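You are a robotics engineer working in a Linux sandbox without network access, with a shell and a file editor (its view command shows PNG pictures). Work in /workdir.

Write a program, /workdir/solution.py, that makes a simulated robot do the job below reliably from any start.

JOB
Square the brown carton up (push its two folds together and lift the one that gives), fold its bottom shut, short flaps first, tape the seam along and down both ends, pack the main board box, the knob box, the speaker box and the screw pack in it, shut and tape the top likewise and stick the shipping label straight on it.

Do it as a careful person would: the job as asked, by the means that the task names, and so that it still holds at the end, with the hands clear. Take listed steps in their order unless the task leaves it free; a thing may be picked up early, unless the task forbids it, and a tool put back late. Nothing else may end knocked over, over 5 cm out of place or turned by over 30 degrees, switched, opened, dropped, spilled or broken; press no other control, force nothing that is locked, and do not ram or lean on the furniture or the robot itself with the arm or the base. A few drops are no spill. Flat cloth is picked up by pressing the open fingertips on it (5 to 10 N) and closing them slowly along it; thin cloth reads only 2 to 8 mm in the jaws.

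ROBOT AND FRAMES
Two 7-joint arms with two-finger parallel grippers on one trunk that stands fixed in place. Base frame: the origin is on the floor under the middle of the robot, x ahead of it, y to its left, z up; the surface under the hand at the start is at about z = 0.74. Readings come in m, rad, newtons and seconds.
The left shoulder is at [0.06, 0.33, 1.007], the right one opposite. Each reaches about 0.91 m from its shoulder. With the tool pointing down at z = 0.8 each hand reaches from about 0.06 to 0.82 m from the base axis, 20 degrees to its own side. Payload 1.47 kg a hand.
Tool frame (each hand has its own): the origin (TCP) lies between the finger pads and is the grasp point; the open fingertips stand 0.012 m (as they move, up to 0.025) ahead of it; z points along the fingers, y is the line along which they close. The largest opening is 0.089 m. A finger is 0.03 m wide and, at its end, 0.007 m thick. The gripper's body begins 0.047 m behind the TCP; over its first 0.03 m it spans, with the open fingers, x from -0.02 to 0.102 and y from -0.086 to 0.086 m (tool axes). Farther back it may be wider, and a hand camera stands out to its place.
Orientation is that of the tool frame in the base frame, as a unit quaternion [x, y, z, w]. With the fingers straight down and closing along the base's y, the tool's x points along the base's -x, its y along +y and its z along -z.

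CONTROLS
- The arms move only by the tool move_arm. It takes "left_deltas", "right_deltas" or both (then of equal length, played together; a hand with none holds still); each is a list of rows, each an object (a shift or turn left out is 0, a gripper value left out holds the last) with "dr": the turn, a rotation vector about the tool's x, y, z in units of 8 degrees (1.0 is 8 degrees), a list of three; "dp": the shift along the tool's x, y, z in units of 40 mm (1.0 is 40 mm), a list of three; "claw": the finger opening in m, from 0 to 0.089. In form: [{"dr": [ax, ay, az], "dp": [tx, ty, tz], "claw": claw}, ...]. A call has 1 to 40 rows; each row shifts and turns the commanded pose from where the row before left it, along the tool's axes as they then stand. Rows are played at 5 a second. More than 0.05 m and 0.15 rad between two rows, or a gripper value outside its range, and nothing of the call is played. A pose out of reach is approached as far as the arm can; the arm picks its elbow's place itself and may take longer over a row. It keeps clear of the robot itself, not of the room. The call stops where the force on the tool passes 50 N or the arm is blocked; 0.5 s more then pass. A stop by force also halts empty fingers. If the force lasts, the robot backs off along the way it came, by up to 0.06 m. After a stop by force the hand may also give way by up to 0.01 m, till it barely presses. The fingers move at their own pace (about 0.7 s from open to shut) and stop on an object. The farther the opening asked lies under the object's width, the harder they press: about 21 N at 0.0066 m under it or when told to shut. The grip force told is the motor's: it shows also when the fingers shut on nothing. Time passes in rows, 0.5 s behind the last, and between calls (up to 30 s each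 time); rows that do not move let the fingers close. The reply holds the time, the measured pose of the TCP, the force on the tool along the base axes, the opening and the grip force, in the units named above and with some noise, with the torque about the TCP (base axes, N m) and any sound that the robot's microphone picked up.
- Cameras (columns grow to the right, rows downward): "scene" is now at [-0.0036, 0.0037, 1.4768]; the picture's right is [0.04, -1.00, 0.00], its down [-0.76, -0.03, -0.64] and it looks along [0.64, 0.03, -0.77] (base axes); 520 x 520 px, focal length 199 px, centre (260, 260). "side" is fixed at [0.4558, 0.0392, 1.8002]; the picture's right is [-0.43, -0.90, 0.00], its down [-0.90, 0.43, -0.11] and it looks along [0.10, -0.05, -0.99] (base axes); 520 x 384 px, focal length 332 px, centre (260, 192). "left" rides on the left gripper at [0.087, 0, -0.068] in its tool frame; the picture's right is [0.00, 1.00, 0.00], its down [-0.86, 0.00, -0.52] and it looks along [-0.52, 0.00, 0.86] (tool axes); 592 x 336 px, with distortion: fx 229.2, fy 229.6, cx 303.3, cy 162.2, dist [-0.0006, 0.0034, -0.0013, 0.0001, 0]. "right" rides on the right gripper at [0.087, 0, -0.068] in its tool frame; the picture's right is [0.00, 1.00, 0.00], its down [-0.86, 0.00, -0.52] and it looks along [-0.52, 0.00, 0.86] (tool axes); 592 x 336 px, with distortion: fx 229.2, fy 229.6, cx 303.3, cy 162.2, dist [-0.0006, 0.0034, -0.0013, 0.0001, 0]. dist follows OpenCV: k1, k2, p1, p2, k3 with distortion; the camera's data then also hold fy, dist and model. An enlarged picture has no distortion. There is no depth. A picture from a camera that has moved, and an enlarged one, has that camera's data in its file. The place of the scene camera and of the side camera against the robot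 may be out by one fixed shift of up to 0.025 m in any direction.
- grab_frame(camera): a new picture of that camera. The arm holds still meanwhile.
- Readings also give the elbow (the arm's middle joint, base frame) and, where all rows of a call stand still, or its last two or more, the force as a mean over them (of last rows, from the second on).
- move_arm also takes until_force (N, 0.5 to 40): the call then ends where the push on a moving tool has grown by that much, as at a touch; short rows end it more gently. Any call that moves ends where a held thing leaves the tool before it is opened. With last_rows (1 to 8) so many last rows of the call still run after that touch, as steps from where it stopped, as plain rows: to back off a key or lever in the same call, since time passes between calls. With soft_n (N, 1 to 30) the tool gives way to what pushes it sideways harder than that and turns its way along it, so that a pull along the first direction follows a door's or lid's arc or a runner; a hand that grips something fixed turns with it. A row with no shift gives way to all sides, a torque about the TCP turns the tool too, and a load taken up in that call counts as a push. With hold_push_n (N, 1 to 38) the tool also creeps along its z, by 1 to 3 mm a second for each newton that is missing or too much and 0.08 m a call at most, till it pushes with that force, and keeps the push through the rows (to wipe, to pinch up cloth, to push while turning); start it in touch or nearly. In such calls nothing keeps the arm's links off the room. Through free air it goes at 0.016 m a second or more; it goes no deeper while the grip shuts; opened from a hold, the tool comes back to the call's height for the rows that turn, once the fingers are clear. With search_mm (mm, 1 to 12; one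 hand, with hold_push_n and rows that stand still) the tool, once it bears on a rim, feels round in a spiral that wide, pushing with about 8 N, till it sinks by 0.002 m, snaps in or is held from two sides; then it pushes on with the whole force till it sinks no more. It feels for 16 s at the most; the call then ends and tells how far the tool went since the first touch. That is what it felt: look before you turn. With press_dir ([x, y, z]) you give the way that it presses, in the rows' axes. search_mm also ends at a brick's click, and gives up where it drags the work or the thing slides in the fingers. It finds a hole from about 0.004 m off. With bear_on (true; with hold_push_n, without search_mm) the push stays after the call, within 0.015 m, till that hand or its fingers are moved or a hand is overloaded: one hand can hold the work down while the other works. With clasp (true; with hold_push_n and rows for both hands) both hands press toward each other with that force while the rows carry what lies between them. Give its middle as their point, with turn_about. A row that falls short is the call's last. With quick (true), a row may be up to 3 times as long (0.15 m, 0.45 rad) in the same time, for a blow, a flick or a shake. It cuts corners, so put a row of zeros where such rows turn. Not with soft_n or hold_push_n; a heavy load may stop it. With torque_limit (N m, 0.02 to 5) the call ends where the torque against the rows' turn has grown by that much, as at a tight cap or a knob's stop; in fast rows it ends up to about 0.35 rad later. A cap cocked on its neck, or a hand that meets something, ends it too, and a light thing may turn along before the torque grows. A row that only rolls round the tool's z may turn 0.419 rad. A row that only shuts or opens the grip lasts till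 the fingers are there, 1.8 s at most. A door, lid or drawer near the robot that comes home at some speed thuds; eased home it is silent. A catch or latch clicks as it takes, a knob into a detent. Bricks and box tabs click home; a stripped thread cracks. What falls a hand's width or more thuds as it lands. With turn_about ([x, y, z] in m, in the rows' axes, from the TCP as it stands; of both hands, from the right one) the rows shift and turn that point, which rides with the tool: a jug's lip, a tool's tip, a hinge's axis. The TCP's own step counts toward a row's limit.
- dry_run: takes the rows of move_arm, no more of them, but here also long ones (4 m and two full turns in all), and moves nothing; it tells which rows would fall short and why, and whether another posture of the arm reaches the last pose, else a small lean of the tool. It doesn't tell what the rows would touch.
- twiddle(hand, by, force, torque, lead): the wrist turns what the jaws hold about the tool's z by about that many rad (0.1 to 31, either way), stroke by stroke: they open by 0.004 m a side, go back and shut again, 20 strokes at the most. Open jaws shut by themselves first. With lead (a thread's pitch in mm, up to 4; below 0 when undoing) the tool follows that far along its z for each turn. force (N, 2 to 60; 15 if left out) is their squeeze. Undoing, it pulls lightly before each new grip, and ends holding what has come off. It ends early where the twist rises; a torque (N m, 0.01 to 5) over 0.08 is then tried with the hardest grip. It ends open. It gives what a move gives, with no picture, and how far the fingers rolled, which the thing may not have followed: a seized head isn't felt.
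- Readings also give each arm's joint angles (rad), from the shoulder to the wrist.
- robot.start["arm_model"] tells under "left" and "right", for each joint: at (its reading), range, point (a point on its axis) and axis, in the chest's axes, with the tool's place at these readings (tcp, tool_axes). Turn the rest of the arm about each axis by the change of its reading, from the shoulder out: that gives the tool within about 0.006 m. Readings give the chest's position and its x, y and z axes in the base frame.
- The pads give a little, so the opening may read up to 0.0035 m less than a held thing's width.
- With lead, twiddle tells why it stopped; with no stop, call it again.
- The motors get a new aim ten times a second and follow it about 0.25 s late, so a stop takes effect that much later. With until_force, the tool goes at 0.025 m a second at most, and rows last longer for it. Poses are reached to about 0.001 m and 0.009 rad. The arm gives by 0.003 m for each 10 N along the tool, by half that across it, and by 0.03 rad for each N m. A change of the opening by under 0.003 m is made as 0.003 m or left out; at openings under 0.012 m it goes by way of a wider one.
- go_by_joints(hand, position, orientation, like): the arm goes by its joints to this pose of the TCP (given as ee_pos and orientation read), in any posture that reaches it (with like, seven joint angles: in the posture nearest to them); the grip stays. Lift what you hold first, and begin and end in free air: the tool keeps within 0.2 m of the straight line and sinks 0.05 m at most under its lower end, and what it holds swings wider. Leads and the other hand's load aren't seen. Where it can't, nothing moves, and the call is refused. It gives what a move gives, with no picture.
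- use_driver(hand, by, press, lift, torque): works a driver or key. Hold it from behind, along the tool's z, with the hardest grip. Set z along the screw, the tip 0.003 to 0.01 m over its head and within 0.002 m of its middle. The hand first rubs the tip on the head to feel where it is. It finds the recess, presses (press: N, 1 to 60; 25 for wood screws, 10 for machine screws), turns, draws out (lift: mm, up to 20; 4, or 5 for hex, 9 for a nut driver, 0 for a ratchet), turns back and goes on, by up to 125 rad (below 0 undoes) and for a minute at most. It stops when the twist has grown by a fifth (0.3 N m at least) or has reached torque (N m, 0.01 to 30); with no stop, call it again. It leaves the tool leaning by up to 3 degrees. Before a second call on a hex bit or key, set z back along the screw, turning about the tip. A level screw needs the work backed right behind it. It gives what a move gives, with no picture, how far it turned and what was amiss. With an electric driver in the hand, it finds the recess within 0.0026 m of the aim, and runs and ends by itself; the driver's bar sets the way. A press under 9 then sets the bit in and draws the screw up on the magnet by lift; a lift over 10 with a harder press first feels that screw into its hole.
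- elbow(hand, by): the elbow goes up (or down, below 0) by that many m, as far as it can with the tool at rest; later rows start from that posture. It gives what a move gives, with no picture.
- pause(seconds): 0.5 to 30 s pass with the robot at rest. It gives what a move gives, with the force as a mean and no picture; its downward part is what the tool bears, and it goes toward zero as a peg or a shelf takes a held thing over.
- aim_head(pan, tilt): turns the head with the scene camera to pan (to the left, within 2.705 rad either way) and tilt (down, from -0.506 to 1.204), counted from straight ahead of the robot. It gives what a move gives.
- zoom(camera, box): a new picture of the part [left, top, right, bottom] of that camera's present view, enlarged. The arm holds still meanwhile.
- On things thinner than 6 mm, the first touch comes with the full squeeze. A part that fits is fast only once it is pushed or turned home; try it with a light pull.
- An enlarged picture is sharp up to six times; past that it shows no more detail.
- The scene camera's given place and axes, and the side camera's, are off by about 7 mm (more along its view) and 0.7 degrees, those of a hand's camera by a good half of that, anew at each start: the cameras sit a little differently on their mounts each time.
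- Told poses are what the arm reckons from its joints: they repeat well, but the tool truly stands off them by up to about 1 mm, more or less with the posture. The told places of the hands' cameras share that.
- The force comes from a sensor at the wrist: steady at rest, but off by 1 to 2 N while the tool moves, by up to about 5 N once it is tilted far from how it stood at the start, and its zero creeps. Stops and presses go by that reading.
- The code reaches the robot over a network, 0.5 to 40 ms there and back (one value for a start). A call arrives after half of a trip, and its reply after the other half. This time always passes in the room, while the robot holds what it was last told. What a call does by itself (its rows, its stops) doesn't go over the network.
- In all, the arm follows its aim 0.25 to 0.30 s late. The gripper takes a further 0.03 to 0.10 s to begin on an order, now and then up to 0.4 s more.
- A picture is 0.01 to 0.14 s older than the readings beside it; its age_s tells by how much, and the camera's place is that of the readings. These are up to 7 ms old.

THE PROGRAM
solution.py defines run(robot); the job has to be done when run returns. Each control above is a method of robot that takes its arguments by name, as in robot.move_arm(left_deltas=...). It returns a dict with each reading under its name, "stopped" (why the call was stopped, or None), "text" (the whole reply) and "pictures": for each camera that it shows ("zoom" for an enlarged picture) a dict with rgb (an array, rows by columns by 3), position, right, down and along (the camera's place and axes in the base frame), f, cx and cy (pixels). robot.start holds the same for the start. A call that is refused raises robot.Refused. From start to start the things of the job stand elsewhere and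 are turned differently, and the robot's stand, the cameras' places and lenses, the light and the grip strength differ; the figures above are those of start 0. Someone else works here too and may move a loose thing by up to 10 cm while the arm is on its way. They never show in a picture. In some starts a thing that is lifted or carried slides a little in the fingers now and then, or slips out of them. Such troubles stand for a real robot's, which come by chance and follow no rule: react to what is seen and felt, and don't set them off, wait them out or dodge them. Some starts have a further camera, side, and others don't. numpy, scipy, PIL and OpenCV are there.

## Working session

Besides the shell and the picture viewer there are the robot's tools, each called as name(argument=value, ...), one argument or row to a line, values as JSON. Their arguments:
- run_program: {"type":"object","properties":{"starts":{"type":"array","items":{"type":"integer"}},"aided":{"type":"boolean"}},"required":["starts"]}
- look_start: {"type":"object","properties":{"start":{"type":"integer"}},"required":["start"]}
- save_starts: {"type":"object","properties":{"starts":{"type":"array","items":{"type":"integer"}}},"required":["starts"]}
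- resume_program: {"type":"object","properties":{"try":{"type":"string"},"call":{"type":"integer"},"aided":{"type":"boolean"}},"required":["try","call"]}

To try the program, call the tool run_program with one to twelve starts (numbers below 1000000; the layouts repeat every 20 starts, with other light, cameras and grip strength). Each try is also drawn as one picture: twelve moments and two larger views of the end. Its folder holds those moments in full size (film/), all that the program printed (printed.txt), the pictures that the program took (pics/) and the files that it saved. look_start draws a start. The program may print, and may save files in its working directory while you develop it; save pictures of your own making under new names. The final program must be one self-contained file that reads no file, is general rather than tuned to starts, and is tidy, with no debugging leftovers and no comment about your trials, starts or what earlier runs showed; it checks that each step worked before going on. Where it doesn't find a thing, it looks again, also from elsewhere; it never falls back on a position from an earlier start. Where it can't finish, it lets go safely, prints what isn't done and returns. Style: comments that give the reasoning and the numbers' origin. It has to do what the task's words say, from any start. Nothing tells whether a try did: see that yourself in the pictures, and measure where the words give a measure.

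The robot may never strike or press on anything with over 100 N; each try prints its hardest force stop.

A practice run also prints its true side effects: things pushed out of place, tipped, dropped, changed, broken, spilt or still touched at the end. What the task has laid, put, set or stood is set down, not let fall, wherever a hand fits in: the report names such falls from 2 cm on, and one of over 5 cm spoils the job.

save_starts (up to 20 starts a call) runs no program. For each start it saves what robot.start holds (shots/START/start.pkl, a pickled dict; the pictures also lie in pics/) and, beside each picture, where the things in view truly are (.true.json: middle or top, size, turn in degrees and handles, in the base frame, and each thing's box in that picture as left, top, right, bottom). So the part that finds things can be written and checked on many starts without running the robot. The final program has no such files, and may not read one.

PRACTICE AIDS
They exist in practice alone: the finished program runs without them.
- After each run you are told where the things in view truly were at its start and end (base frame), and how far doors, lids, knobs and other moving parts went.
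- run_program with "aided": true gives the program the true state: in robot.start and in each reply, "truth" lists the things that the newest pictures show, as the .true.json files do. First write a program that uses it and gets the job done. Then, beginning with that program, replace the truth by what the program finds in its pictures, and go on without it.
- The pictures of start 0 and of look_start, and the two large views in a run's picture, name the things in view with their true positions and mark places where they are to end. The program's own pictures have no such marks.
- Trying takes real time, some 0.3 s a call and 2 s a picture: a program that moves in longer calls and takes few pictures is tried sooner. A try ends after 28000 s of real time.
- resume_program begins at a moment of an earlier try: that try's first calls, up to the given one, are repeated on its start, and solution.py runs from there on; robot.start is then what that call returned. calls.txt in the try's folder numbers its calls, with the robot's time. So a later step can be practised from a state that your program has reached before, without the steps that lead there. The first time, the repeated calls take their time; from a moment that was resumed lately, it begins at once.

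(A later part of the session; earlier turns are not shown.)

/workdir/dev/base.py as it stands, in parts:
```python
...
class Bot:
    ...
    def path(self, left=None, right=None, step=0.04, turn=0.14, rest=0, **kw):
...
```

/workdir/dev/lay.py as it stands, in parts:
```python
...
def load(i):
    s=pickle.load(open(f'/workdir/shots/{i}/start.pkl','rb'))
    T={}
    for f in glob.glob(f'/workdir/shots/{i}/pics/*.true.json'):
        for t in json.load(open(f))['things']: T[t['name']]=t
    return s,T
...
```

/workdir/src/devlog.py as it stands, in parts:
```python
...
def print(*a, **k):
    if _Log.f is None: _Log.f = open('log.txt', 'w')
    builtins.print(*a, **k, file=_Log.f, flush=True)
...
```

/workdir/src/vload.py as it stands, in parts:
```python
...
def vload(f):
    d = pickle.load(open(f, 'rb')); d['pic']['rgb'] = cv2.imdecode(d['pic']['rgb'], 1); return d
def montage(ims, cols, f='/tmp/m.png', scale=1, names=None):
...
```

```bash
cd /workdir/src; cat x2.py; cat vload.py; cat k5.py; cat x3.py; ls ../runs | tail -30; cat ../layouts.txt | head -30
```

```text
# ---- dev tail: state is pickled before every step; RESUME = (run dir, step number)
import types, sys, io
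_m = types.ModuleType('sol'); _m.__dict__.update(globals()); sys.modules['sol'] = _m
for _c in (Pose, Spot, Solid, Shape, Rim, Arm, Bot, View, Scene, Job, Edges): _c.__module__ = 'sol'
def _known(robot): return dict(robot=robot, FLAT=FLAT, TUBE=TUBE, GUN=GUN, LABEL=LABEL, LEAFLET=LEAFLET, **ITEMS)
def save_job(job, f):
    known = {id(v): k for k, v in _known(job.bot.robot).items()}
    for v in job.scene.whole.values(): v.colours = None
    job.bot.last = {k: v for k, v in job.bot.last.items() if k != 'pictures'}
    p = pickle.Pickler(open(f, 'wb')); p.persistent_id = lambda o: known.get(id(o)); p.dump((job, _Log.n, _Log.truth))
def load_job(robot, f):
    u = pickle.Unpickler(open(f, 'rb')); u.persistent_load = lambda k: _known(robot)[k]
    old, _Log.n, _Log.truth = u.load()
    return old
def run(robot):
    _Log.keep = KEEP; first = 0
    if RESUME:
        first = RESUME[1]; job = load_job(robot, '/workdir/runs/%s/job%02d.pkl' % RESUME)
        exec(PATCH)
    else:
        job = Job(robot)
    steps = job.steps()
    try:
        for done, (what, step) in list(enumerate(steps))[first:LAST]:
            save_job(job, 'job%02d.pkl' % done)
            print('#%d %s: call %d t=%.0f cpu=%.0f' % (done, what, _Log.n, job.bot.last['clock'], time.process_time()))
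            for _ in range(TRIES):
                try:
                    step(); break
                except (Stuck, robot.Refused) as trouble:
                    fr = [f for f in traceback.extract_tb(sys.exc_info()[2])]
                    print('TROUBLE call', _Log.n, trouble, '/'.join(f.name for f in fr))
                    if TRIES > 1: job.let_go()
            else:
                print('GAVE UP'); break
        else:
            save_job(job, 'job%02d.pkl' % (done + 1))
    except Exception:
        print(traceback.format_exc())
    print('END call %d t=%.0f cpu=%.0f' % (_Log.n, job.bot.last['clock'], time.process_time()), state(_Log.truth))
import pickle, glob, cv2, numpy as np
def vload(f):
    d = pickle.load(open(f, 'rb')); d['pic']['rgb'] = cv2.imdecode(d['pic']['rgb'], 1); return d
def montage(ims, cols, f='/tmp/m.png', scale=1, names=None):
    ims = [cv2.resize(i, None, fx=scale, fy=scale, interpolation=cv2.INTER_AREA if scale < 1 else cv2.INTER_CUBIC) if scale != 1 else i.copy() for i in ims]
    w = max(i.shape[1] for i in ims); h = max(i.shape[0] for i in ims)
    M = np.zeros((h * ((len(ims) + cols - 1) // cols), w * cols, 3), np.uint8)
    for k, i in enumerate(ims):
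        if i.ndim == 2: i = np.dstack([i] * 3)
        i = np.ascontiguousarray(i)
        if names: cv2.putText(i, str(names[k]), (3, 12), 0, 0.45, (255, 255, 0))
        M[k // cols * h:k // cols * h + i.shape[0], k % cols * w:k % cols * w + i.shape[1]] = i
    cv2.imwrite(f, M[..., ::-1])
import sys; sys.argv=['x']
exec(open('mock.py').read())
r=Fake(10); r.n=10; b=Bot(r); r.job=type('J',(),{'bot':b})
other=b.arms['left'].links(b.arms['left'].postures(PARK['left'])[:1])[0]
for H in (UPENDED,UPRIGHT):
  for x,y in ((.5,-.18),(.48,-.18),(.48,-.2),(.47,-.2),(.47,-.22)):
    o=[]
    for lean in (56,60):
        rim=rim_of(Spot(x,y,180),H); tool=lambda m,z,l: taping(rim,m,z,l).then(GUN_GRASP)
        path=[tool(-0.145,0.04,8),tool(-0.13,-0.06,8),tool(-0.117,0.012,8),tool(-0.04,0.012,0),tool(0.125,0.012,lean),tool(0.125,-0.06,lean),tool(.14,-.055,lean-4),tool(.16,-.055,42),tool(.2,-.055,22),tool(0.245,-0.055,8)]
        a=b.arms['right']; q=a.postures(path[0]); st=a.strain(q,subdivided(path),[],other); q=q[st.argmin()][None]; lim=9; j=0
        for p in subdivided(path):
            for _ in range(3): q,e,_=a.step(q,p)
            m=np.minimum(q-a.low,a.high-q)[0]
            if m.min()<lim: lim=m.min(); j=m.argmin()
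        o.append('lean %d strain %.2f lim %.2f j%d'%(lean,st.min(),lim,j+1))
    out(H,x,y,o)
def run(robot):
    _Log.keep = True; job = load_job(robot, '/workdir/runs/033_start10/job08.pkl'); b = job.bot; b.last = robot.start; b.sync(*HANDS); s = job.scene
    r = b.call('pause', seconds=0.5); print(r['text'])
    s.view('right', b.pose('right').carries(box(0.3, 0.3, (0.05,))))
    print([ (k, v) for k, v in _Log.truth.items() if 'gun' in k or 'tape' in k or k in ('brown carton', 'brown carton inside')])
    s.view('scene', vec(0.4, -0.156, 0.9) + box(0.08, 0.08, 0.08))
    s.view('left', b.pose('left').carries(box(0.3, 0.3, (0.05,))))
    print([ (k, v) for k, v in _Log.truth.items() if 'gun' in k or 'tape' in k])
    rim = rim_of(Spot(0.504, -0.156, 179.35), UPENDED); g = b.pose('right').then(GUN_GRASP.inverse()); p = g.carries(ROLLER) - rim.c
    print(p @ rim.m, p @ rim.h, p[2], g.carries((0, 0.017, 0.029)))
    robot.grab_frame(camera='side')
027_start10
028_start10
029_start0
029_start14
029_start17
029_start6
030_start0
030_start13
030_start14
031_start13
031_start19
031_start9
032_start10
033_start10
034_start10
035_start10
036_start10
037_start10
038_start10
039_start10
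040_start1
040_start12
040_start2
040_start6
040_start8
040_start9
041_start1
042_start1
043_start1
044_start6
== 0 ['scene', 'right', 'left', 'side'] [0.4218, 0.1913, 1.0442] [0.4316, -0.1675, 1.0628] [0.0, 0.0, 1.007]
   brown carton [0.543, -0.144, 0.742] [0.23, 0.096, 0.004] -80.0  [0.74, 0.743]
   main board box [0.538, 0.083, 0.753] [0.052, 0.105, 0.026] -99.0  [0.74, 0.766]
   brown carton inside [0.501, -0.151, 0.833] [0.218, 0.168] -80.0  
   knob box [0.495, 0.215, 0.754] [0.042, 0.078, 0.028] 154.0  [0.74, 0.768]
   speaker box [0.635, 0.261, 0.755] [0.046, 0.046, 0.03] -141.0  [0.74, 0.77]
   screw pack [0.806, -0.064, 0.756] [0.046, 0.046, 0.033] -28.0  [0.74, 0.773]
   shipping label [0.742, 0.205, 0.815] [0.092, 0.114, 0.0] -94.0  [0.814, 0.816]
   brown carton left bottom flap [0.45, -0.134, 0.749] None None 0.0 
   brown carton front bottom flap [0.45, -0.16, 0.742] None None 0.0 
   brown carton left wall [0.539, -0.119, 0.749] None None 2.0 
   brown carton back bottom flap [0.48, -0.337, 0.752] None None 0.0 
   brown carton back wall [0.573, -0.322, 0.752] None None 178.0 
   label feeder [0.768, 0.203, 0.777] [0.12, 0.118, 0.075] -94.0  [0.74, 0.815]
== 1 ['scene', 'right', 'left', 'side'] [0.4358, 0.1569, 1.0075] [0.4278, -0.178, 1.0429] [0.0001, -0.0, 1.007]
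   brown carton [0.566, -0.121, 0.742] [0.23, 0.096, 0.004] -90.0  [0.74, 0.743]
   main board box [0.506, 0.11, 0.753] [0.052, 0.105, 0.026] 9.0  [0.74, 0.766]
   brown carton inside [0.524, -0.121, 0.833] [0.218, 0.168] -90.0  
   knob box [0.499, 0.247, 0.754] [0.042, 0.078, 0.028] 131.0  [0.74, 0.768]
   speaker box [0.591, 0.06, 0.755] [0.046, 0.046, 0.03] -120.0  [0.74, 0.77]
   screw pack [0.595, 0.273, 0.756] [0.046, 0.046, 0.033] -153.0  [0.74, 0.773]
   shipping label [0.725, 0.14, 0.815] [0.092, 0.114, 0.0] -62.0  [0.814, 0.816]
   brown carton left bottom flap [0.476, -0.096, 0.749] None None 0.0 
   brown carton front bottom flap [0.472, -0.121, 0.742] None None 0.0 
   brown carton back bottom flap [0.473, -0.301, 0.752] None None 0.0 
   brown carton left wall [0.566, -0.096, 0.749] None None 2.0 
   brown carton back wall [0.567, -0.301, 0.752] None None 178.0 
   label feeder [0.748, 0.152, 0.777] [0.12, 0.118, 0.075] -62.0  [0.74, 0.815]
== 2 ['scene', 'right', 'left', 'side'] [0.4208, 0.1926, 1.031] [0.4083, -0.2173, 1.0449] [0.0, -0.0001, 1.007]
   brown carton [0.475, -0.155, 0.742] [0.23, 0.096, 0.004] -81.0  [0.74, 0.743]
```

```bash
cd /workdir; cut -c1-200 runs/043_start1/log.txt | head -40; ls runs/043_start1; cut -c1-160 runs/042_start1/log.txt | head -24
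```

```text
2 63 ('left', array([-1. , 11.8,  2.2]), array([ 2.4,  8.9, -0.8])) ('right', array([  0.3, -11.9,  -1. ]), array([ 0.1, -9.8,  0.5])) ([0.568, -0.121, 0.742], -90.0, 0) btf=0.0 bw=177.7 ftf=0.0 lbf=0
5 65 ('left', array([-0.1, 11.1,  1.6]), array([ 2.8,  9.2, -1. ])) ('right', array([  0.3, -11.3,  -0.8]), array([ 0.5, -9.3,  0.9])) ([0.568, -0.121, 0.742], -90.0, 0) btf=0.0 bw=174.8 ftf=0.0 lbf=0
8 67 ('left', array([ 0.2, 11.8,  1.6]), array([ 2.8,  8.8, -1.2])) ('right', array([  0.5, -11.5,  -0.2]), array([-0.4, -9.5,  1. ])) ([0.568, -0.121, 0.742], -90.0, 0) btf=0.0 bw=172.0 ftf=0.0 lbf=0
12 69 ('left', array([-0.3, 11.9,  1.2]), array([ 3.1,  9. , -1.5])) ('right', array([  0.5, -10.8,   0.2]), array([-0.3, -9.6,  0.9])) ([0.568, -0.122, 0.742], -90.0, 0) btf=0.0 bw=168.3 ftf=0.0 lbf=
16 71 ('left', array([ 0.5,  9.2, -0.6]), array([ 2.2,  8.4, -1.7])) ('right', array([ 0.4, -9.4,  0. ]), array([-0.1, -7.3,  1.2])) ([0.567, -0.123, 0.742], -90.0, 0) bbf=0.0 btf=0.0 bw=164.4 ftf=0.0
20 73 ('left', array([ 0.2,  8.6, -0.8]), array([ 2.2,  6.7, -2. ])) ('right', array([ 0.3, -8.2,  0.3]), array([-0.1, -6.7,  0.2])) ([0.567, -0.125, 0.742], -90.0, 0) bbf=0.0 btf=0.0 bw=160.7 ftf=0.1
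30 75 ('left', array([ 0.1,  4.6, -1.2]), array([ 0.7,  3.8, -1.8])) ('right', array([ 0.5, -4.4, -0.1]), array([-0.2, -3.3,  0.1])) ([0.566, -0.13, 0.743], -90.0, 1) btf=0.0 bw=150.2 fbf=0.1 ftf=0.1 
40 77 ('left', array([ 0. ,  3. , -1.2]), array([ 0.4,  1.8, -1.1])) ('right', array([ 0.5, -2.8, -0.4]), array([-0.1, -1.9, -0.1])) ([0.566, -0.135, 0.744], -90.0, 1) btf=0.0 bw=140.7 fbf=0.1 ftf=0.1
50 79 ('left', array([ 0. ,  2.8, -1.2]), array([ 0.3,  1.4, -0.9])) ('right', array([ 0.8, -2.4, -0.4]), array([-0.2, -0.6, -0.5])) ([0.566, -0.144, 0.744], -90.0, 1) btf=0.0 bw=130.0 fbf=0.1 ftf=0.1
60 81 ('left', array([-0.1,  3.1, -1. ]), array([ 0.2,  1.6, -0.5])) ('right', array([ 0.3, -2.6,  1.3]), array([-0.3, -1.1,  1.1])) ([0.566, -0.155, 0.745], -90.0, 1) btf=0.0 bw=119.5 fbf=0.1 ftf=0.1
70 83 ('left', array([ 0. ,  4.4, -1. ]), array([ 0.4,  2.2, -0.4])) ('right', array([ 0.6, -3.1,  3. ]), array([ 0.7, -0.9,  2.2])) ([0.566, -0.167, 0.745], -90.0, 2) btf=0.0 bw=109.2 fbf=0.1 ftf=0.1
80 85 ('left', array([0.1, 1. , 1.1]), array([0.1, 0.3, 0.2])) ('right', array([ 0.6, -0.9, -0.7]), array([-0.7, -0.7, -0.4])) ([0.565, -0.181, 0.743], -90.0, 1) btf=0.0 bw=100.1 fbf=0.1 ftf=0.1 lbf=0
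90 87 ('left', array([-0.2,  1.5,  0.4]), array([0.3, 0.4, 0.7])) ('right', array([ 0.9, -0.9, -0.6]), array([-0.2,  0. , -0.2])) ([0.566, -0.196, 0.743], -90.0, 1) bbf=0.0 btf=0.0 bw=89.0 ftf=0.1 lbf
100 89 ('left', array([ 0.2,  2.5, -0.8]), array([-0.4,  1. ,  0.1])) ('right', array([ 0.6, -2. , -0.7]), array([-0.4, -0.7, -0.7])) ([0.565, -0.213, 0.744], -90.0, 1) bbf=0.0 btf=0.0 bw=77.6 ftf=0.1
108 91 ('left', array([ 0.1,  2.3, -0.8]), array([-0.1,  0.5, -0.3])) ('right', array([ 0.8, -2. , -0.8]), array([-0.1, -0. , -0.5])) ([0.566, -0.241, 0.753], -90.0, 1) bbf=0.0 btf=0.0 bw=62.8 ftf=0.1
114 93 ('left', array([ 0.1,  2.2, -0.6]), array([-0. ,  0.3, -0.3])) ('right', array([ 0.6, -1.8, -0.7]), array([ 0.3, -0.4,  0.2])) ([0.566, -0.253, 0.748], -90.0, 3) bbf=0.0 btf=0.0 bw=53.4 ftf=0.1
120 95 ('left', array([ 0.3,  2.1, -1.8]), array([ 0.4,  0.9, -0.5])) ('right', array([-0.1, -1.4,  3.4]), array([ 0. , -0.5,  1.2])) ([0.566, -0.265, 0.752], -90.0, 5) bbf=0.0 btf=0.0 bw=45.0 ftf=0.1
calls.txt
film
film.png
log.txt
pics
printed.txt
solution.py
2 0 63 ('left', array([ 0. , -0. ,  0.1]), array([-0.2,  0.3, -0.1])) ('right', array([ 0.4,  0.2, -0.4]), array([ 0.4, -0.2, -0.3])) ([0.566, -0.121, 0.742], -
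2 0.003 65 ('left', array([-0.3,  1.8,  0.4]), array([-0.1,  1. , -0.3])) ('right', array([ 0.4, -1.7, -0.8]), array([ 0.3, -1.1, -0.5])) ([0.566, -0.121, 0.742
2 0.006 67 ('left', array([-0.5,  5.8,  1.2]), array([ 0.6,  3.4, -0.7])) ('right', array([ 0.5, -5.8, -1. ]), array([ 0.2, -4. , -0.2])) ([0.567, -0.121, 0.742
2 0.009 69 ('left', array([-0.9,  8.9,  2. ]), array([ 0.8,  5.9, -0.9])) ('right', array([ 0.6, -8.6, -1. ]), array([-0. , -6.8, -0.1])) ([0.567, -0.121, 0.742
3 0.009 71 ('left', array([-0.7,  9. ,  1.9]), array([ 0.9,  6. , -1. ])) ('right', array([ 0.5, -8.7, -1. ]), array([-0.2, -7.1, -0.2])) ([0.567, -0.121, 0.743
5 0.009 73 ('left', array([-0.6,  9.1,  1.9]), array([ 1. ,  6.1, -1. ])) ('right', array([ 0.3, -9.6, -0.9]), array([ 0.2, -6.7, -0. ])) ([0.567, -0.121, 0.744
8 0.009 75 ('left', array([-0.5,  9.3,  1.8]), array([ 1. ,  6.3, -1. ])) ('right', array([ 0.4, -9.7, -0.5]), array([ 0.3, -7. ,  1.1])) ([0.567, -0.121, 0.747
12 0.008 77 ('left', array([-0.4,  8.6,  0.7]), array([ 1.3,  6. , -0.8])) ('right', array([ 0.4, -9.4, -0.1]), array([ 0.4, -6.6,  0.7])) ([0.567, -0.12, 0.751
16 0.007 79 ('left', array([-0.3,  8.2,  0.6]), array([ 1.4,  5.4, -0.9])) ('right', array([ 0.3, -9. ,  0.1]), array([ 0.4, -6.8,  0.6])) ([0.567, -0.119, 0.75
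20 0.006 81 ('left', array([-0.3,  8.1,  0.5]), array([ 1.1,  5.7, -1.1])) ('right', array([ 0.6, -9.3,  0.4]), array([-0. , -6.7,  1. ])) ([0.567, -0.118, 0.75
25 0.005 83 ('left', array([-0.4,  8.6,  0.6]), array([ 1.3,  6.2, -1.3])) ('right', array([  0.4, -10.1,   1. ]), array([ 0.9, -7.5,  1.5])) ([0.567, -0.116, 0
30 0.005 85 ('left', array([ 0.2,  5. , -0.9]), array([ 0.6,  3.5, -1.7])) ('right', array([ 0.4, -4.5, -0. ]), array([ 0.7, -2.7,  0.6])) ([0.567, -0.121, 0.74
35 0.005 87 ('left', array([-0. ,  5. , -0.8]), array([ 0.4,  3.4, -1.8])) ('right', array([ 0.1, -4.6,  0.8]), array([ 0.7, -2.6,  0.6])) ([0.566, -0.121, 0.74
([0.566, -0.125, 0.742], -90.0, 0) bbf=0.0 btf=0.0 bw=177.8 fbf=0.0 ftf=0.0 lbf=0.0 ltf=0.0 lw=2.2
```

```bash
cd /workdir; for r in 040_start8 040_start9 040_start12; do echo == $r; grep -E "^#|lean|roll|heard|TROUB|seam|squeeze|pin|pushes" runs/$r/log.txt | cut -c1-110 | sed -e 's/   roll //' | tr '\n' ';' | cut -c1-2600; echo; done
```

```text
== 040_start8
#0 find the things: call 0 t=0 cpu=1;#1 make room: call 38 t=42 cpu=17;#2 square the carton up: call 46 t=42 cpu=24;lean 4.133796470394687;#3 stand it on its head: call 70 t=121 cpu=32;squeeze -0.007 8.521672064211508;#4 fold the short flaps of the bottom in: call 89 t=155 cpu=36;pushes [np.float64(4.240542418134737), np.float64(3.6860005425935576)];#5 fold one long flap of the bottom in: call 98 t=183 cpu=38;pin [ 1.78 -0.01  3.16];#6 turn the seam of the bottom toward the robot: call 116 t=220 cpu=39;#7 fold the other long flap of the bottom in: call 127 t=241 cpu=42;#8 tape the bottom: call 138 t=274 cpu=43;seam -0.003796551724137953;[-0.137 -0.07  15.   ] -0.0;[-0.135 -0.07  15.   ] 0.1;[-0.133 -0.07  15.   ] 0.0;[-0.131 -0.07  15.   ] 2.2;[-0.129 -0.07  15.   ] 3.7;[-0.127 -0.07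  15.   ] 5.2;[-0.1272 -0.06   15.    ] 3.9;[-0.1263 -0.045  15.    ] 2.7;[-0.1247 -0.03   15.    ] 3.1;[-0.1232 -0.015  15.    ] 4.1;[-0.1225  0.     15.    ] 3.6;[-0.11   0.012 14.   ] 4.7;[-0.095  0.011 11.   ] 8.4;[-0.07    0.0111  6.    ] 8.8;[-0.04    0.0114  0.    ] 10.3;[ 0.      0.0113 14.    ] 3.2;[ 0.04    0.0093 28.    ] 6.2;[ 0.08    0.0079 43.    ] 5.9;[ 0.11    0.0065 54.    ] 5.5;[ 0.127 -0.006 56.   ] 3.7;[ 0.1261 -0.012  56.    ] 3.8;[ 0.1253 -0.025  56.    ] 4.4;[ 0.1249 -0.04   56.    ] 4.5;[ 0.1245 -0.055  56.    ] 4.8;[ 0.1244 -0.07   56.    ] 5.2;   !! call 192 move_arm ['heard: snap'];heard  ripheard: rip, ripheard: ripheard: ripheard: ripheard: snap;#9 turn it over: call 202 t=407 cpu=51;squeeze -0.005 7.663759615144427;#10 turn it across: call 220 t=449 cpu=55;#11 pack the main board box: call 232 t=475 cpu=59;TROUBLE call 240 the main board box is not where it was run/<lambda>/pack/take/expect;

== 040_start9
#0 find the things: call 0 t=0 cpu=2;#1 make room: call 38 t=43 cpu=16;#2 square the carton up: call 76 t=131 cpu=44;lean 3.6632792931757425;#3 stand it on its head: call 100 t=194 cpu=52;squeeze -0.005 7.740253025621159;#4 fold the short flaps of the bottom in: call 118 t=226 cpu=55;pushes [np.float64(3.8345925468033757), np.float64(3.689512162874653)];#5 fold one long flap of the bottom in: call 127 t=255 cpu=56;pin [-0.02  0.08  3.07];#6 turn the seam of the bottom toward the robot: call 145 t=293 cpu=59;#7 fold the other long flap of the bottom in: call 156 t=315 cpu=61;#8 tape the bottom: call 167 t=348 cpu=63;seam -0.004796551724137954;[-0.137 -0.07  15.   ] -0.1;[-0.135 -0.07  15.   ] -0.1;[-0.133 -0.07  15.   ] -0.1;[-0.131 -0.07  15.   ] -0.3;[-0.129 -0.07  15.   ] -0.3;[-0.127 -0.07  15.   ] 0.7;[-0.125 -0.07  15.   ] 3.4;[-0.123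 -0.07  15.   ] 4.6;[-0.1227 -0.06   15.    ] 3.3;[-0.1214 -0.045  15.    ] 2.7;[-0.1198 -0.03   15.    ] 2.9;[-0.1182 -0.015  15.    ] 4.2;[-0.1175  0.     15.    ] 2.5;[-0.11   0.012 14.   ] -0.3;[-0.095   0.0108 11.    ] 3.8;[-0.07    0.0096  6.    ] 8.8;[-0.04    0.0098  0.    ] 9.1;[ 0.      0.0094 14.    ] 3.5;[ 0.04    0.0074 28.    ] 7.3;[ 0.08    0.0064 43.    ] 6.2;[ 0.11   0.005 54.   ] 5.9;[ 0.127 -0.006 56.   ] 12.1;[ 0.1291 -0.012  56.    ] 1.7;[ 0.127 -0.025 56.   ] 3.0;[ 0.1256 -0.04   56.    ] 4.7;[ 0.1254 -0.055  56.    ] 4.7;[ 0.1252 -0.07   56.    ] 4.7;   !! call 223 move_arm ['heard: snap'];heard eard: rip, ripheard: rip, ripheard: ripheard: ripheard: snap;#9 turn it over: call 233 t=486 cpu=69;squeeze -0.007 8.873847789646373;#10 turn it across: call 252 t=530 cpu=73;#11 pack the main board box: call 264 t=556 cpu=78;#12 pack the knob box: call 292 t=611 cpu=82;#13 pack the speaker box: call 320 t=666 cpu=86;#14 pack the screw pack: call 345 t=711 cpu=91;#15 fold the short flaps of the top in: call 370 t=759 cpu=96;pushes [np.float64(3.6953078356207345), np.float64(3.9946088669605686)];#16 fold one long flap of the top in: call 379 t=790 cpu=97;pin [-0.02  0.25  3.06];#17 turn the seam of the top toward the robot: call 397 t=830 cpu=99;#18 fold the other long flap of the top in: call 408 t=852 cpu=102;#19 tape the top: call 419 t=885 cpu=104;seam -0.004996551724137932;[-0.137 -0.07  15.   ] -0.2;[-0.135 -0.07  15.   ] -0.3;[-0.133 -0.07  15.   ] -0.2;[-0.131 -0.07  15.   ] -0.2;[-0.129 -0.07  15.   ] -0.2;[-0.127 -0.07  15.   ] -0.4;[-0.125 -0.07  15.   ] 0.6;[-0.123 -0.07  15.   ] 2.6;[-0.121 -0.07  15.   ] 4.7;[-0.1208 -0.06   15.    ] 3.6;[-0.1197 -0.045  15.    ] 3.1;[-0.1182 -0.03   15.    ] 

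== 040_start12
#0 find the things: call 0 t=0 cpu=1;#1 make room: call 38 t=44 cpu=17;#2 square the carton up: call 61 t=98 cpu=41;lean 4.023824267271992;#3 stand it on its head: call 85 t=167 cpu=49;squeeze -0.005 7.916881229102319;#4 fold the short flaps of the bottom in: call 102 t=200 cpu=52;pushes [np.float64(3.9091942903877266), np.float64(4.836713760395585)];#5 fold one long flap of the bottom in: call 111 t=227 cpu=54;pin [0.28 0.05 3.1 ];#6 turn the seam of the bottom toward the robot: call 129 t=267 cpu=56;#7 fold the other long flap of the bottom in: call 140 t=289 cpu=59;#8 tape the bottom: call 151 t=322 cpu=60;seam -0.005596551724137977;   !! call 170 move_arm ['heard: thud', 'stopped in row 4 (right hand): the held thing left the tool; the comm;TROUBLE call 173 the gun slipped out of the fingers run/tape/run_gun/check_hold;
```

```bash
cd /workdir; for r in 038_start10 040_start9; do echo == $r; sed -n '/^#19/,/^#20/p' runs/$r/log.txt | grep -E "roll|snap" | cut -c1-60 | sed -e 's/   roll //' | tr -s ' ' | tr '\n' ';' | cut -c1-1100; echo; done; cd src; python3 - <<'E'
import pickle, numpy as np
s=pickle.load(open('../shots/10/start.pkl','rb')); m=s['arm_model']['right']
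print(np.round(m['point'],3)[:3], np.round(m['axis'],2)[:2])
E
OMP_NUM_THREADS=1 python3 k5.py
```

```text
== 038_start10
[-0.137 -0.07 15. ] -0.2;[-0.135 -0.07 15. ] -0.1;[-0.133 -0.07 15. ] -0.2;[-0.131 -0.07 15. ] -0.2;[-0.129 -0.07 15. ] -0.1;[-0.127 -0.07 15. ] 0.6;[-0.125 -0.07 15. ] 2.9;[-0.123 -0.07 15. ] 4.4;[-0.121 -0.07 15. ] 5.7;[-0.1216 -0.06 15. ] 4.0;[-0.1207 -0.045 15. ] 3.1;[-0.1192 -0.03 15. ] 4.2;[-0.1186 -0.015 15. ] 4.7;[-0.1183 0. 15. ] 2.5;[-0.11 0.012 14. ] 0.2;[-0.095 0.0108 11. ] 2.3;[-0.07 0.0096 6. ] 7.5;[-0.04 0.0095 0. ] 8.1;[ 0. 0.0087 14. ] 4.4;[ 0.04 0.0068 28. ] 6.9;[ 0.08 0.0057 43. ] 6.5;[ 0.11 0.0045 54. ] 6.1;[ 0.127 -0.006 56. ] 3.7;[ 0.1261 -0.012 56. ] 4.1;[ 0.1255 -0.025 56. ] 4.4;[ 0.1251 -0.04 56. ] 4.8; !! call 482 move_arm ['heard: snap, rip'];[ 0.1249 -0.055 56. ] 5.0;[ 0.1249 -0.07 56. ] 4.9; !! call 484 move_arm ['heard: snap'];heard ripheard: ripheard: ripheard: snap, ripheard: ripheard;

== 040_start9
[-0.137 -0.07 15. ] -0.2;[-0.135 -0.07 15. ] -0.3;[-0.133 -0.07 15. ] -0.2;[-0.131 -0.07 15. ] -0.2;[-0.129 -0.07 15. ] -0.2;[-0.127 -0.07 15. ] -0.4;[-0.125 -0.07 15. ] 0.6;[-0.123 -0.07 15. ] 2.6;[-0.121 -0.07 15. ] 4.7;[-0.1208 -0.06 15. ] 3.6;[-0.1197 -0.045 15. ] 3.1;[-0.1182 -0.03 15. ] 3.9;[-0.1173 -0.015 15. ] 4.4;[-0.1168 0. 15. ] 2.9;[-0.11 0.012 14. ] 1.2;[-0.095 0.0108 11. ] 5.5;[-0.07 0.0101 6. ] 9.1;[-0.04 0.0104 0. ] 10.4;[ 0. 0.0103 14. ] 4.0;[ 0.04 0.0083 28. ] 6.7;[ 0.08 0.0071 43. ] 5.9;[ 0.11 0.0057 54. ] 6.5;[ 0.127 -0.006 56. ] 14.3;[ 0.1291 -0.012 56. ] 18.6;[ 0.1312 -0.025 56. ] 18.8;[ 0.1333 -0.04 56. ] 0.2;[ 0.1312 -0.055 56. ] 0.1;[ 0.1291 -0.07 56. ] 0.2; !! call 476 move_arm ['heard: snap'];heard ripheard: rip, ripheard: rip, ripheard: rip, ripheard;

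[[ 0.06  -0.33   0.   ]
 [ 0.06  -0.33   0.   ]
 [ 0.049 -0.425  0.277]] [[ 0.    0.    1.  ]
 [-0.99  0.12  0.  ]]
0.187 0.5 -0.18 ['lean 56 strain 1.86 lim 0.19 j4', 'lean 60 strain 2.13 lim 0.16 j4']
0.187 0.48 -0.18 ['lean 56 strain 2.41 lim 0.13 j4', 'lean 60 strain 2.68 lim 0.11 j4']
0.187 0.48 -0.2 ['lean 56 strain 1.84 lim 0.19 j4', 'lean 60 strain 2.08 lim 0.16 j4']
0.187 0.47 -0.2 ['lean 56 strain 2.08 lim 0.16 j4', 'lean 60 strain 2.35 lim 0.14 j4']
0.187 0.47 -0.22 ['lean 56 strain 1.46 lim 0.22 j4', 'lean 60 strain 1.69 lim 0.20 j4']
0.098 0.5 -0.18 ['lean 56 strain 1.63 lim 0.21 j4', 'lean 60 strain 1.83 lim 0.19 j4']
0.098 0.48 -0.18 ['lean 56 strain 2.19 lim 0.15 j4', 'lean 60 strain 2.40 lim 0.13 j4']
0.098 0.48 -0.2 ['lean 56 strain 1.60 lim 0.20 j4', 'lean 60 strain 1.78 lim 0.19 j4']
0.098 0.47 -0.2 ['lean 56 strain 1.87 lim 0.18 j4', 'lean 60 strain 2.03 lim 0.16 j4']
0.098 0.47 -0.22 ['lean 56 strain 1.26 lim 0.23 j4', 'lean 60 strain 1.45 lim 0.21 j4']
```

```bash
cd /workdir; ls runs/038_start10 | tr '\n' ' ' | cut -c1-700; ls runs/038_start10/film; grep -n "look" runs/038_start10/log.txt | tail -4 | cut -c1-100; grep -i -E "tape|label" runs/038_start10/printed.txt | cut -c1-300 | head; python3 - <<'E'
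import sys; sys.path.insert(0,'/workdir/src')
from vload import *
import glob
f=sorted(glob.glob('/workdir/runs/038_start10/v*.pkl'))[-1]
d=vload(f); print(f, d['camera'])
for t in d['truth']:
    if 'tape' in t['name'] or 'label' in t['name']: print(t)
E
```

```text
calls.txt film film.png job10.pkl job11.pkl job12.pkl job13.pkl job14.pkl job15.pkl job16.pkl job17.pkl job18.pkl job19.pkl job20.pkl job21.pkl job22.pkl log.txt pics printed.txt solution.py v263.pkl v265.pkl v272.pkl v274.pkl v275.pkl v280.pkl v287.pkl v300.pkl v302.pkl v303.pkl v308.pkl v315.pkl v328.pkl v330.pkl v331.pkl v332.pkl v337.pkl v344.pkl v353.pkl v355.pkl v356.pkl v357.pkl v362.pkl v369.pkl v378.pkl v379.pkl v382.pkl v388.pkl v392.pkl v406.pkl v409.pkl v416.pkl v417.pkl v420.pkl v429.pkl v430.pkl v432.pkl v436.pkl v441.pkl v494.pkl v495.pkl v496.pkl v499.pkl v502.pkl v509.pkl v512.pkl v538.pkl 
00_547s.png
01_580s.png
02_644s.png
03_679s.png
04_716s.png
05_754s.png
06_840s.png
07_887s.png
08_937s.png
09_990s.png
10_1100s.png
11_1122s.png
83:  look 496 label scene [0.679 0.128 5.594] 0.99 err 3.0 -0.6 -0.4 
84:  look 499 label left [0.678 0.129 5.331] 0.81 err 2.2 -0.3 -0.7 
87:  look 512 carton scene [  0.502  -0.156 179.27 ] 0.91 err -4.0 0.3 -0.7 ([0.506, -0.247, 0.79], 
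88:  look 538 carton scene [  0.497  -0.153 179.376] 0.91 err -4.9 -0.2 -0.6 ([0.501, -0.245, 0.79],
/workdir/runs/038_start10/v538.pkl scene
{'name': 'shipping label', 'centre': [0.498, -0.119, 0.84], 'size': [0.092, 0.114, 0.0], 'yaw': -91.0, 'tilt': 0, 'foot_top_z': [0.84, 0.84]}
{'name': 'blue tape gun', 'centre': [0.578, -0.574, 0.769], 'size': [0.307, 0.125, 0.058], 'yaw': -13.0, 'tilt': 0, 'foot_top_z': [0.74, 0.798], 'handles': [[0.483, -0.569, 0.769]]}
```

```bash
cd /workdir/src; python3 - <<'E'
from vload import *
import glob
a=vload('/workdir/runs/038_start10/v538.pkl')['pic']['rgb']
fs=sorted(glob.glob('/workdir/runs/040_start9/v*.pkl'))
print([f[-7:-4] for f in fs][-8:])
b=vload('/workdir/runs/040_start9/v232.pkl')['pic']['rgb'] if '/workdir/runs/040_start9/v232.pkl' in fs else None
ims=[a]+[vload(f)['pic']['rgb'] for f in fs if f[-7:-4] in ('233','252','486')]
montage(ims,2,scale=0.85)
E
```

```text
['424', '428', '433', '486', '487', '488', '491', '494']
```

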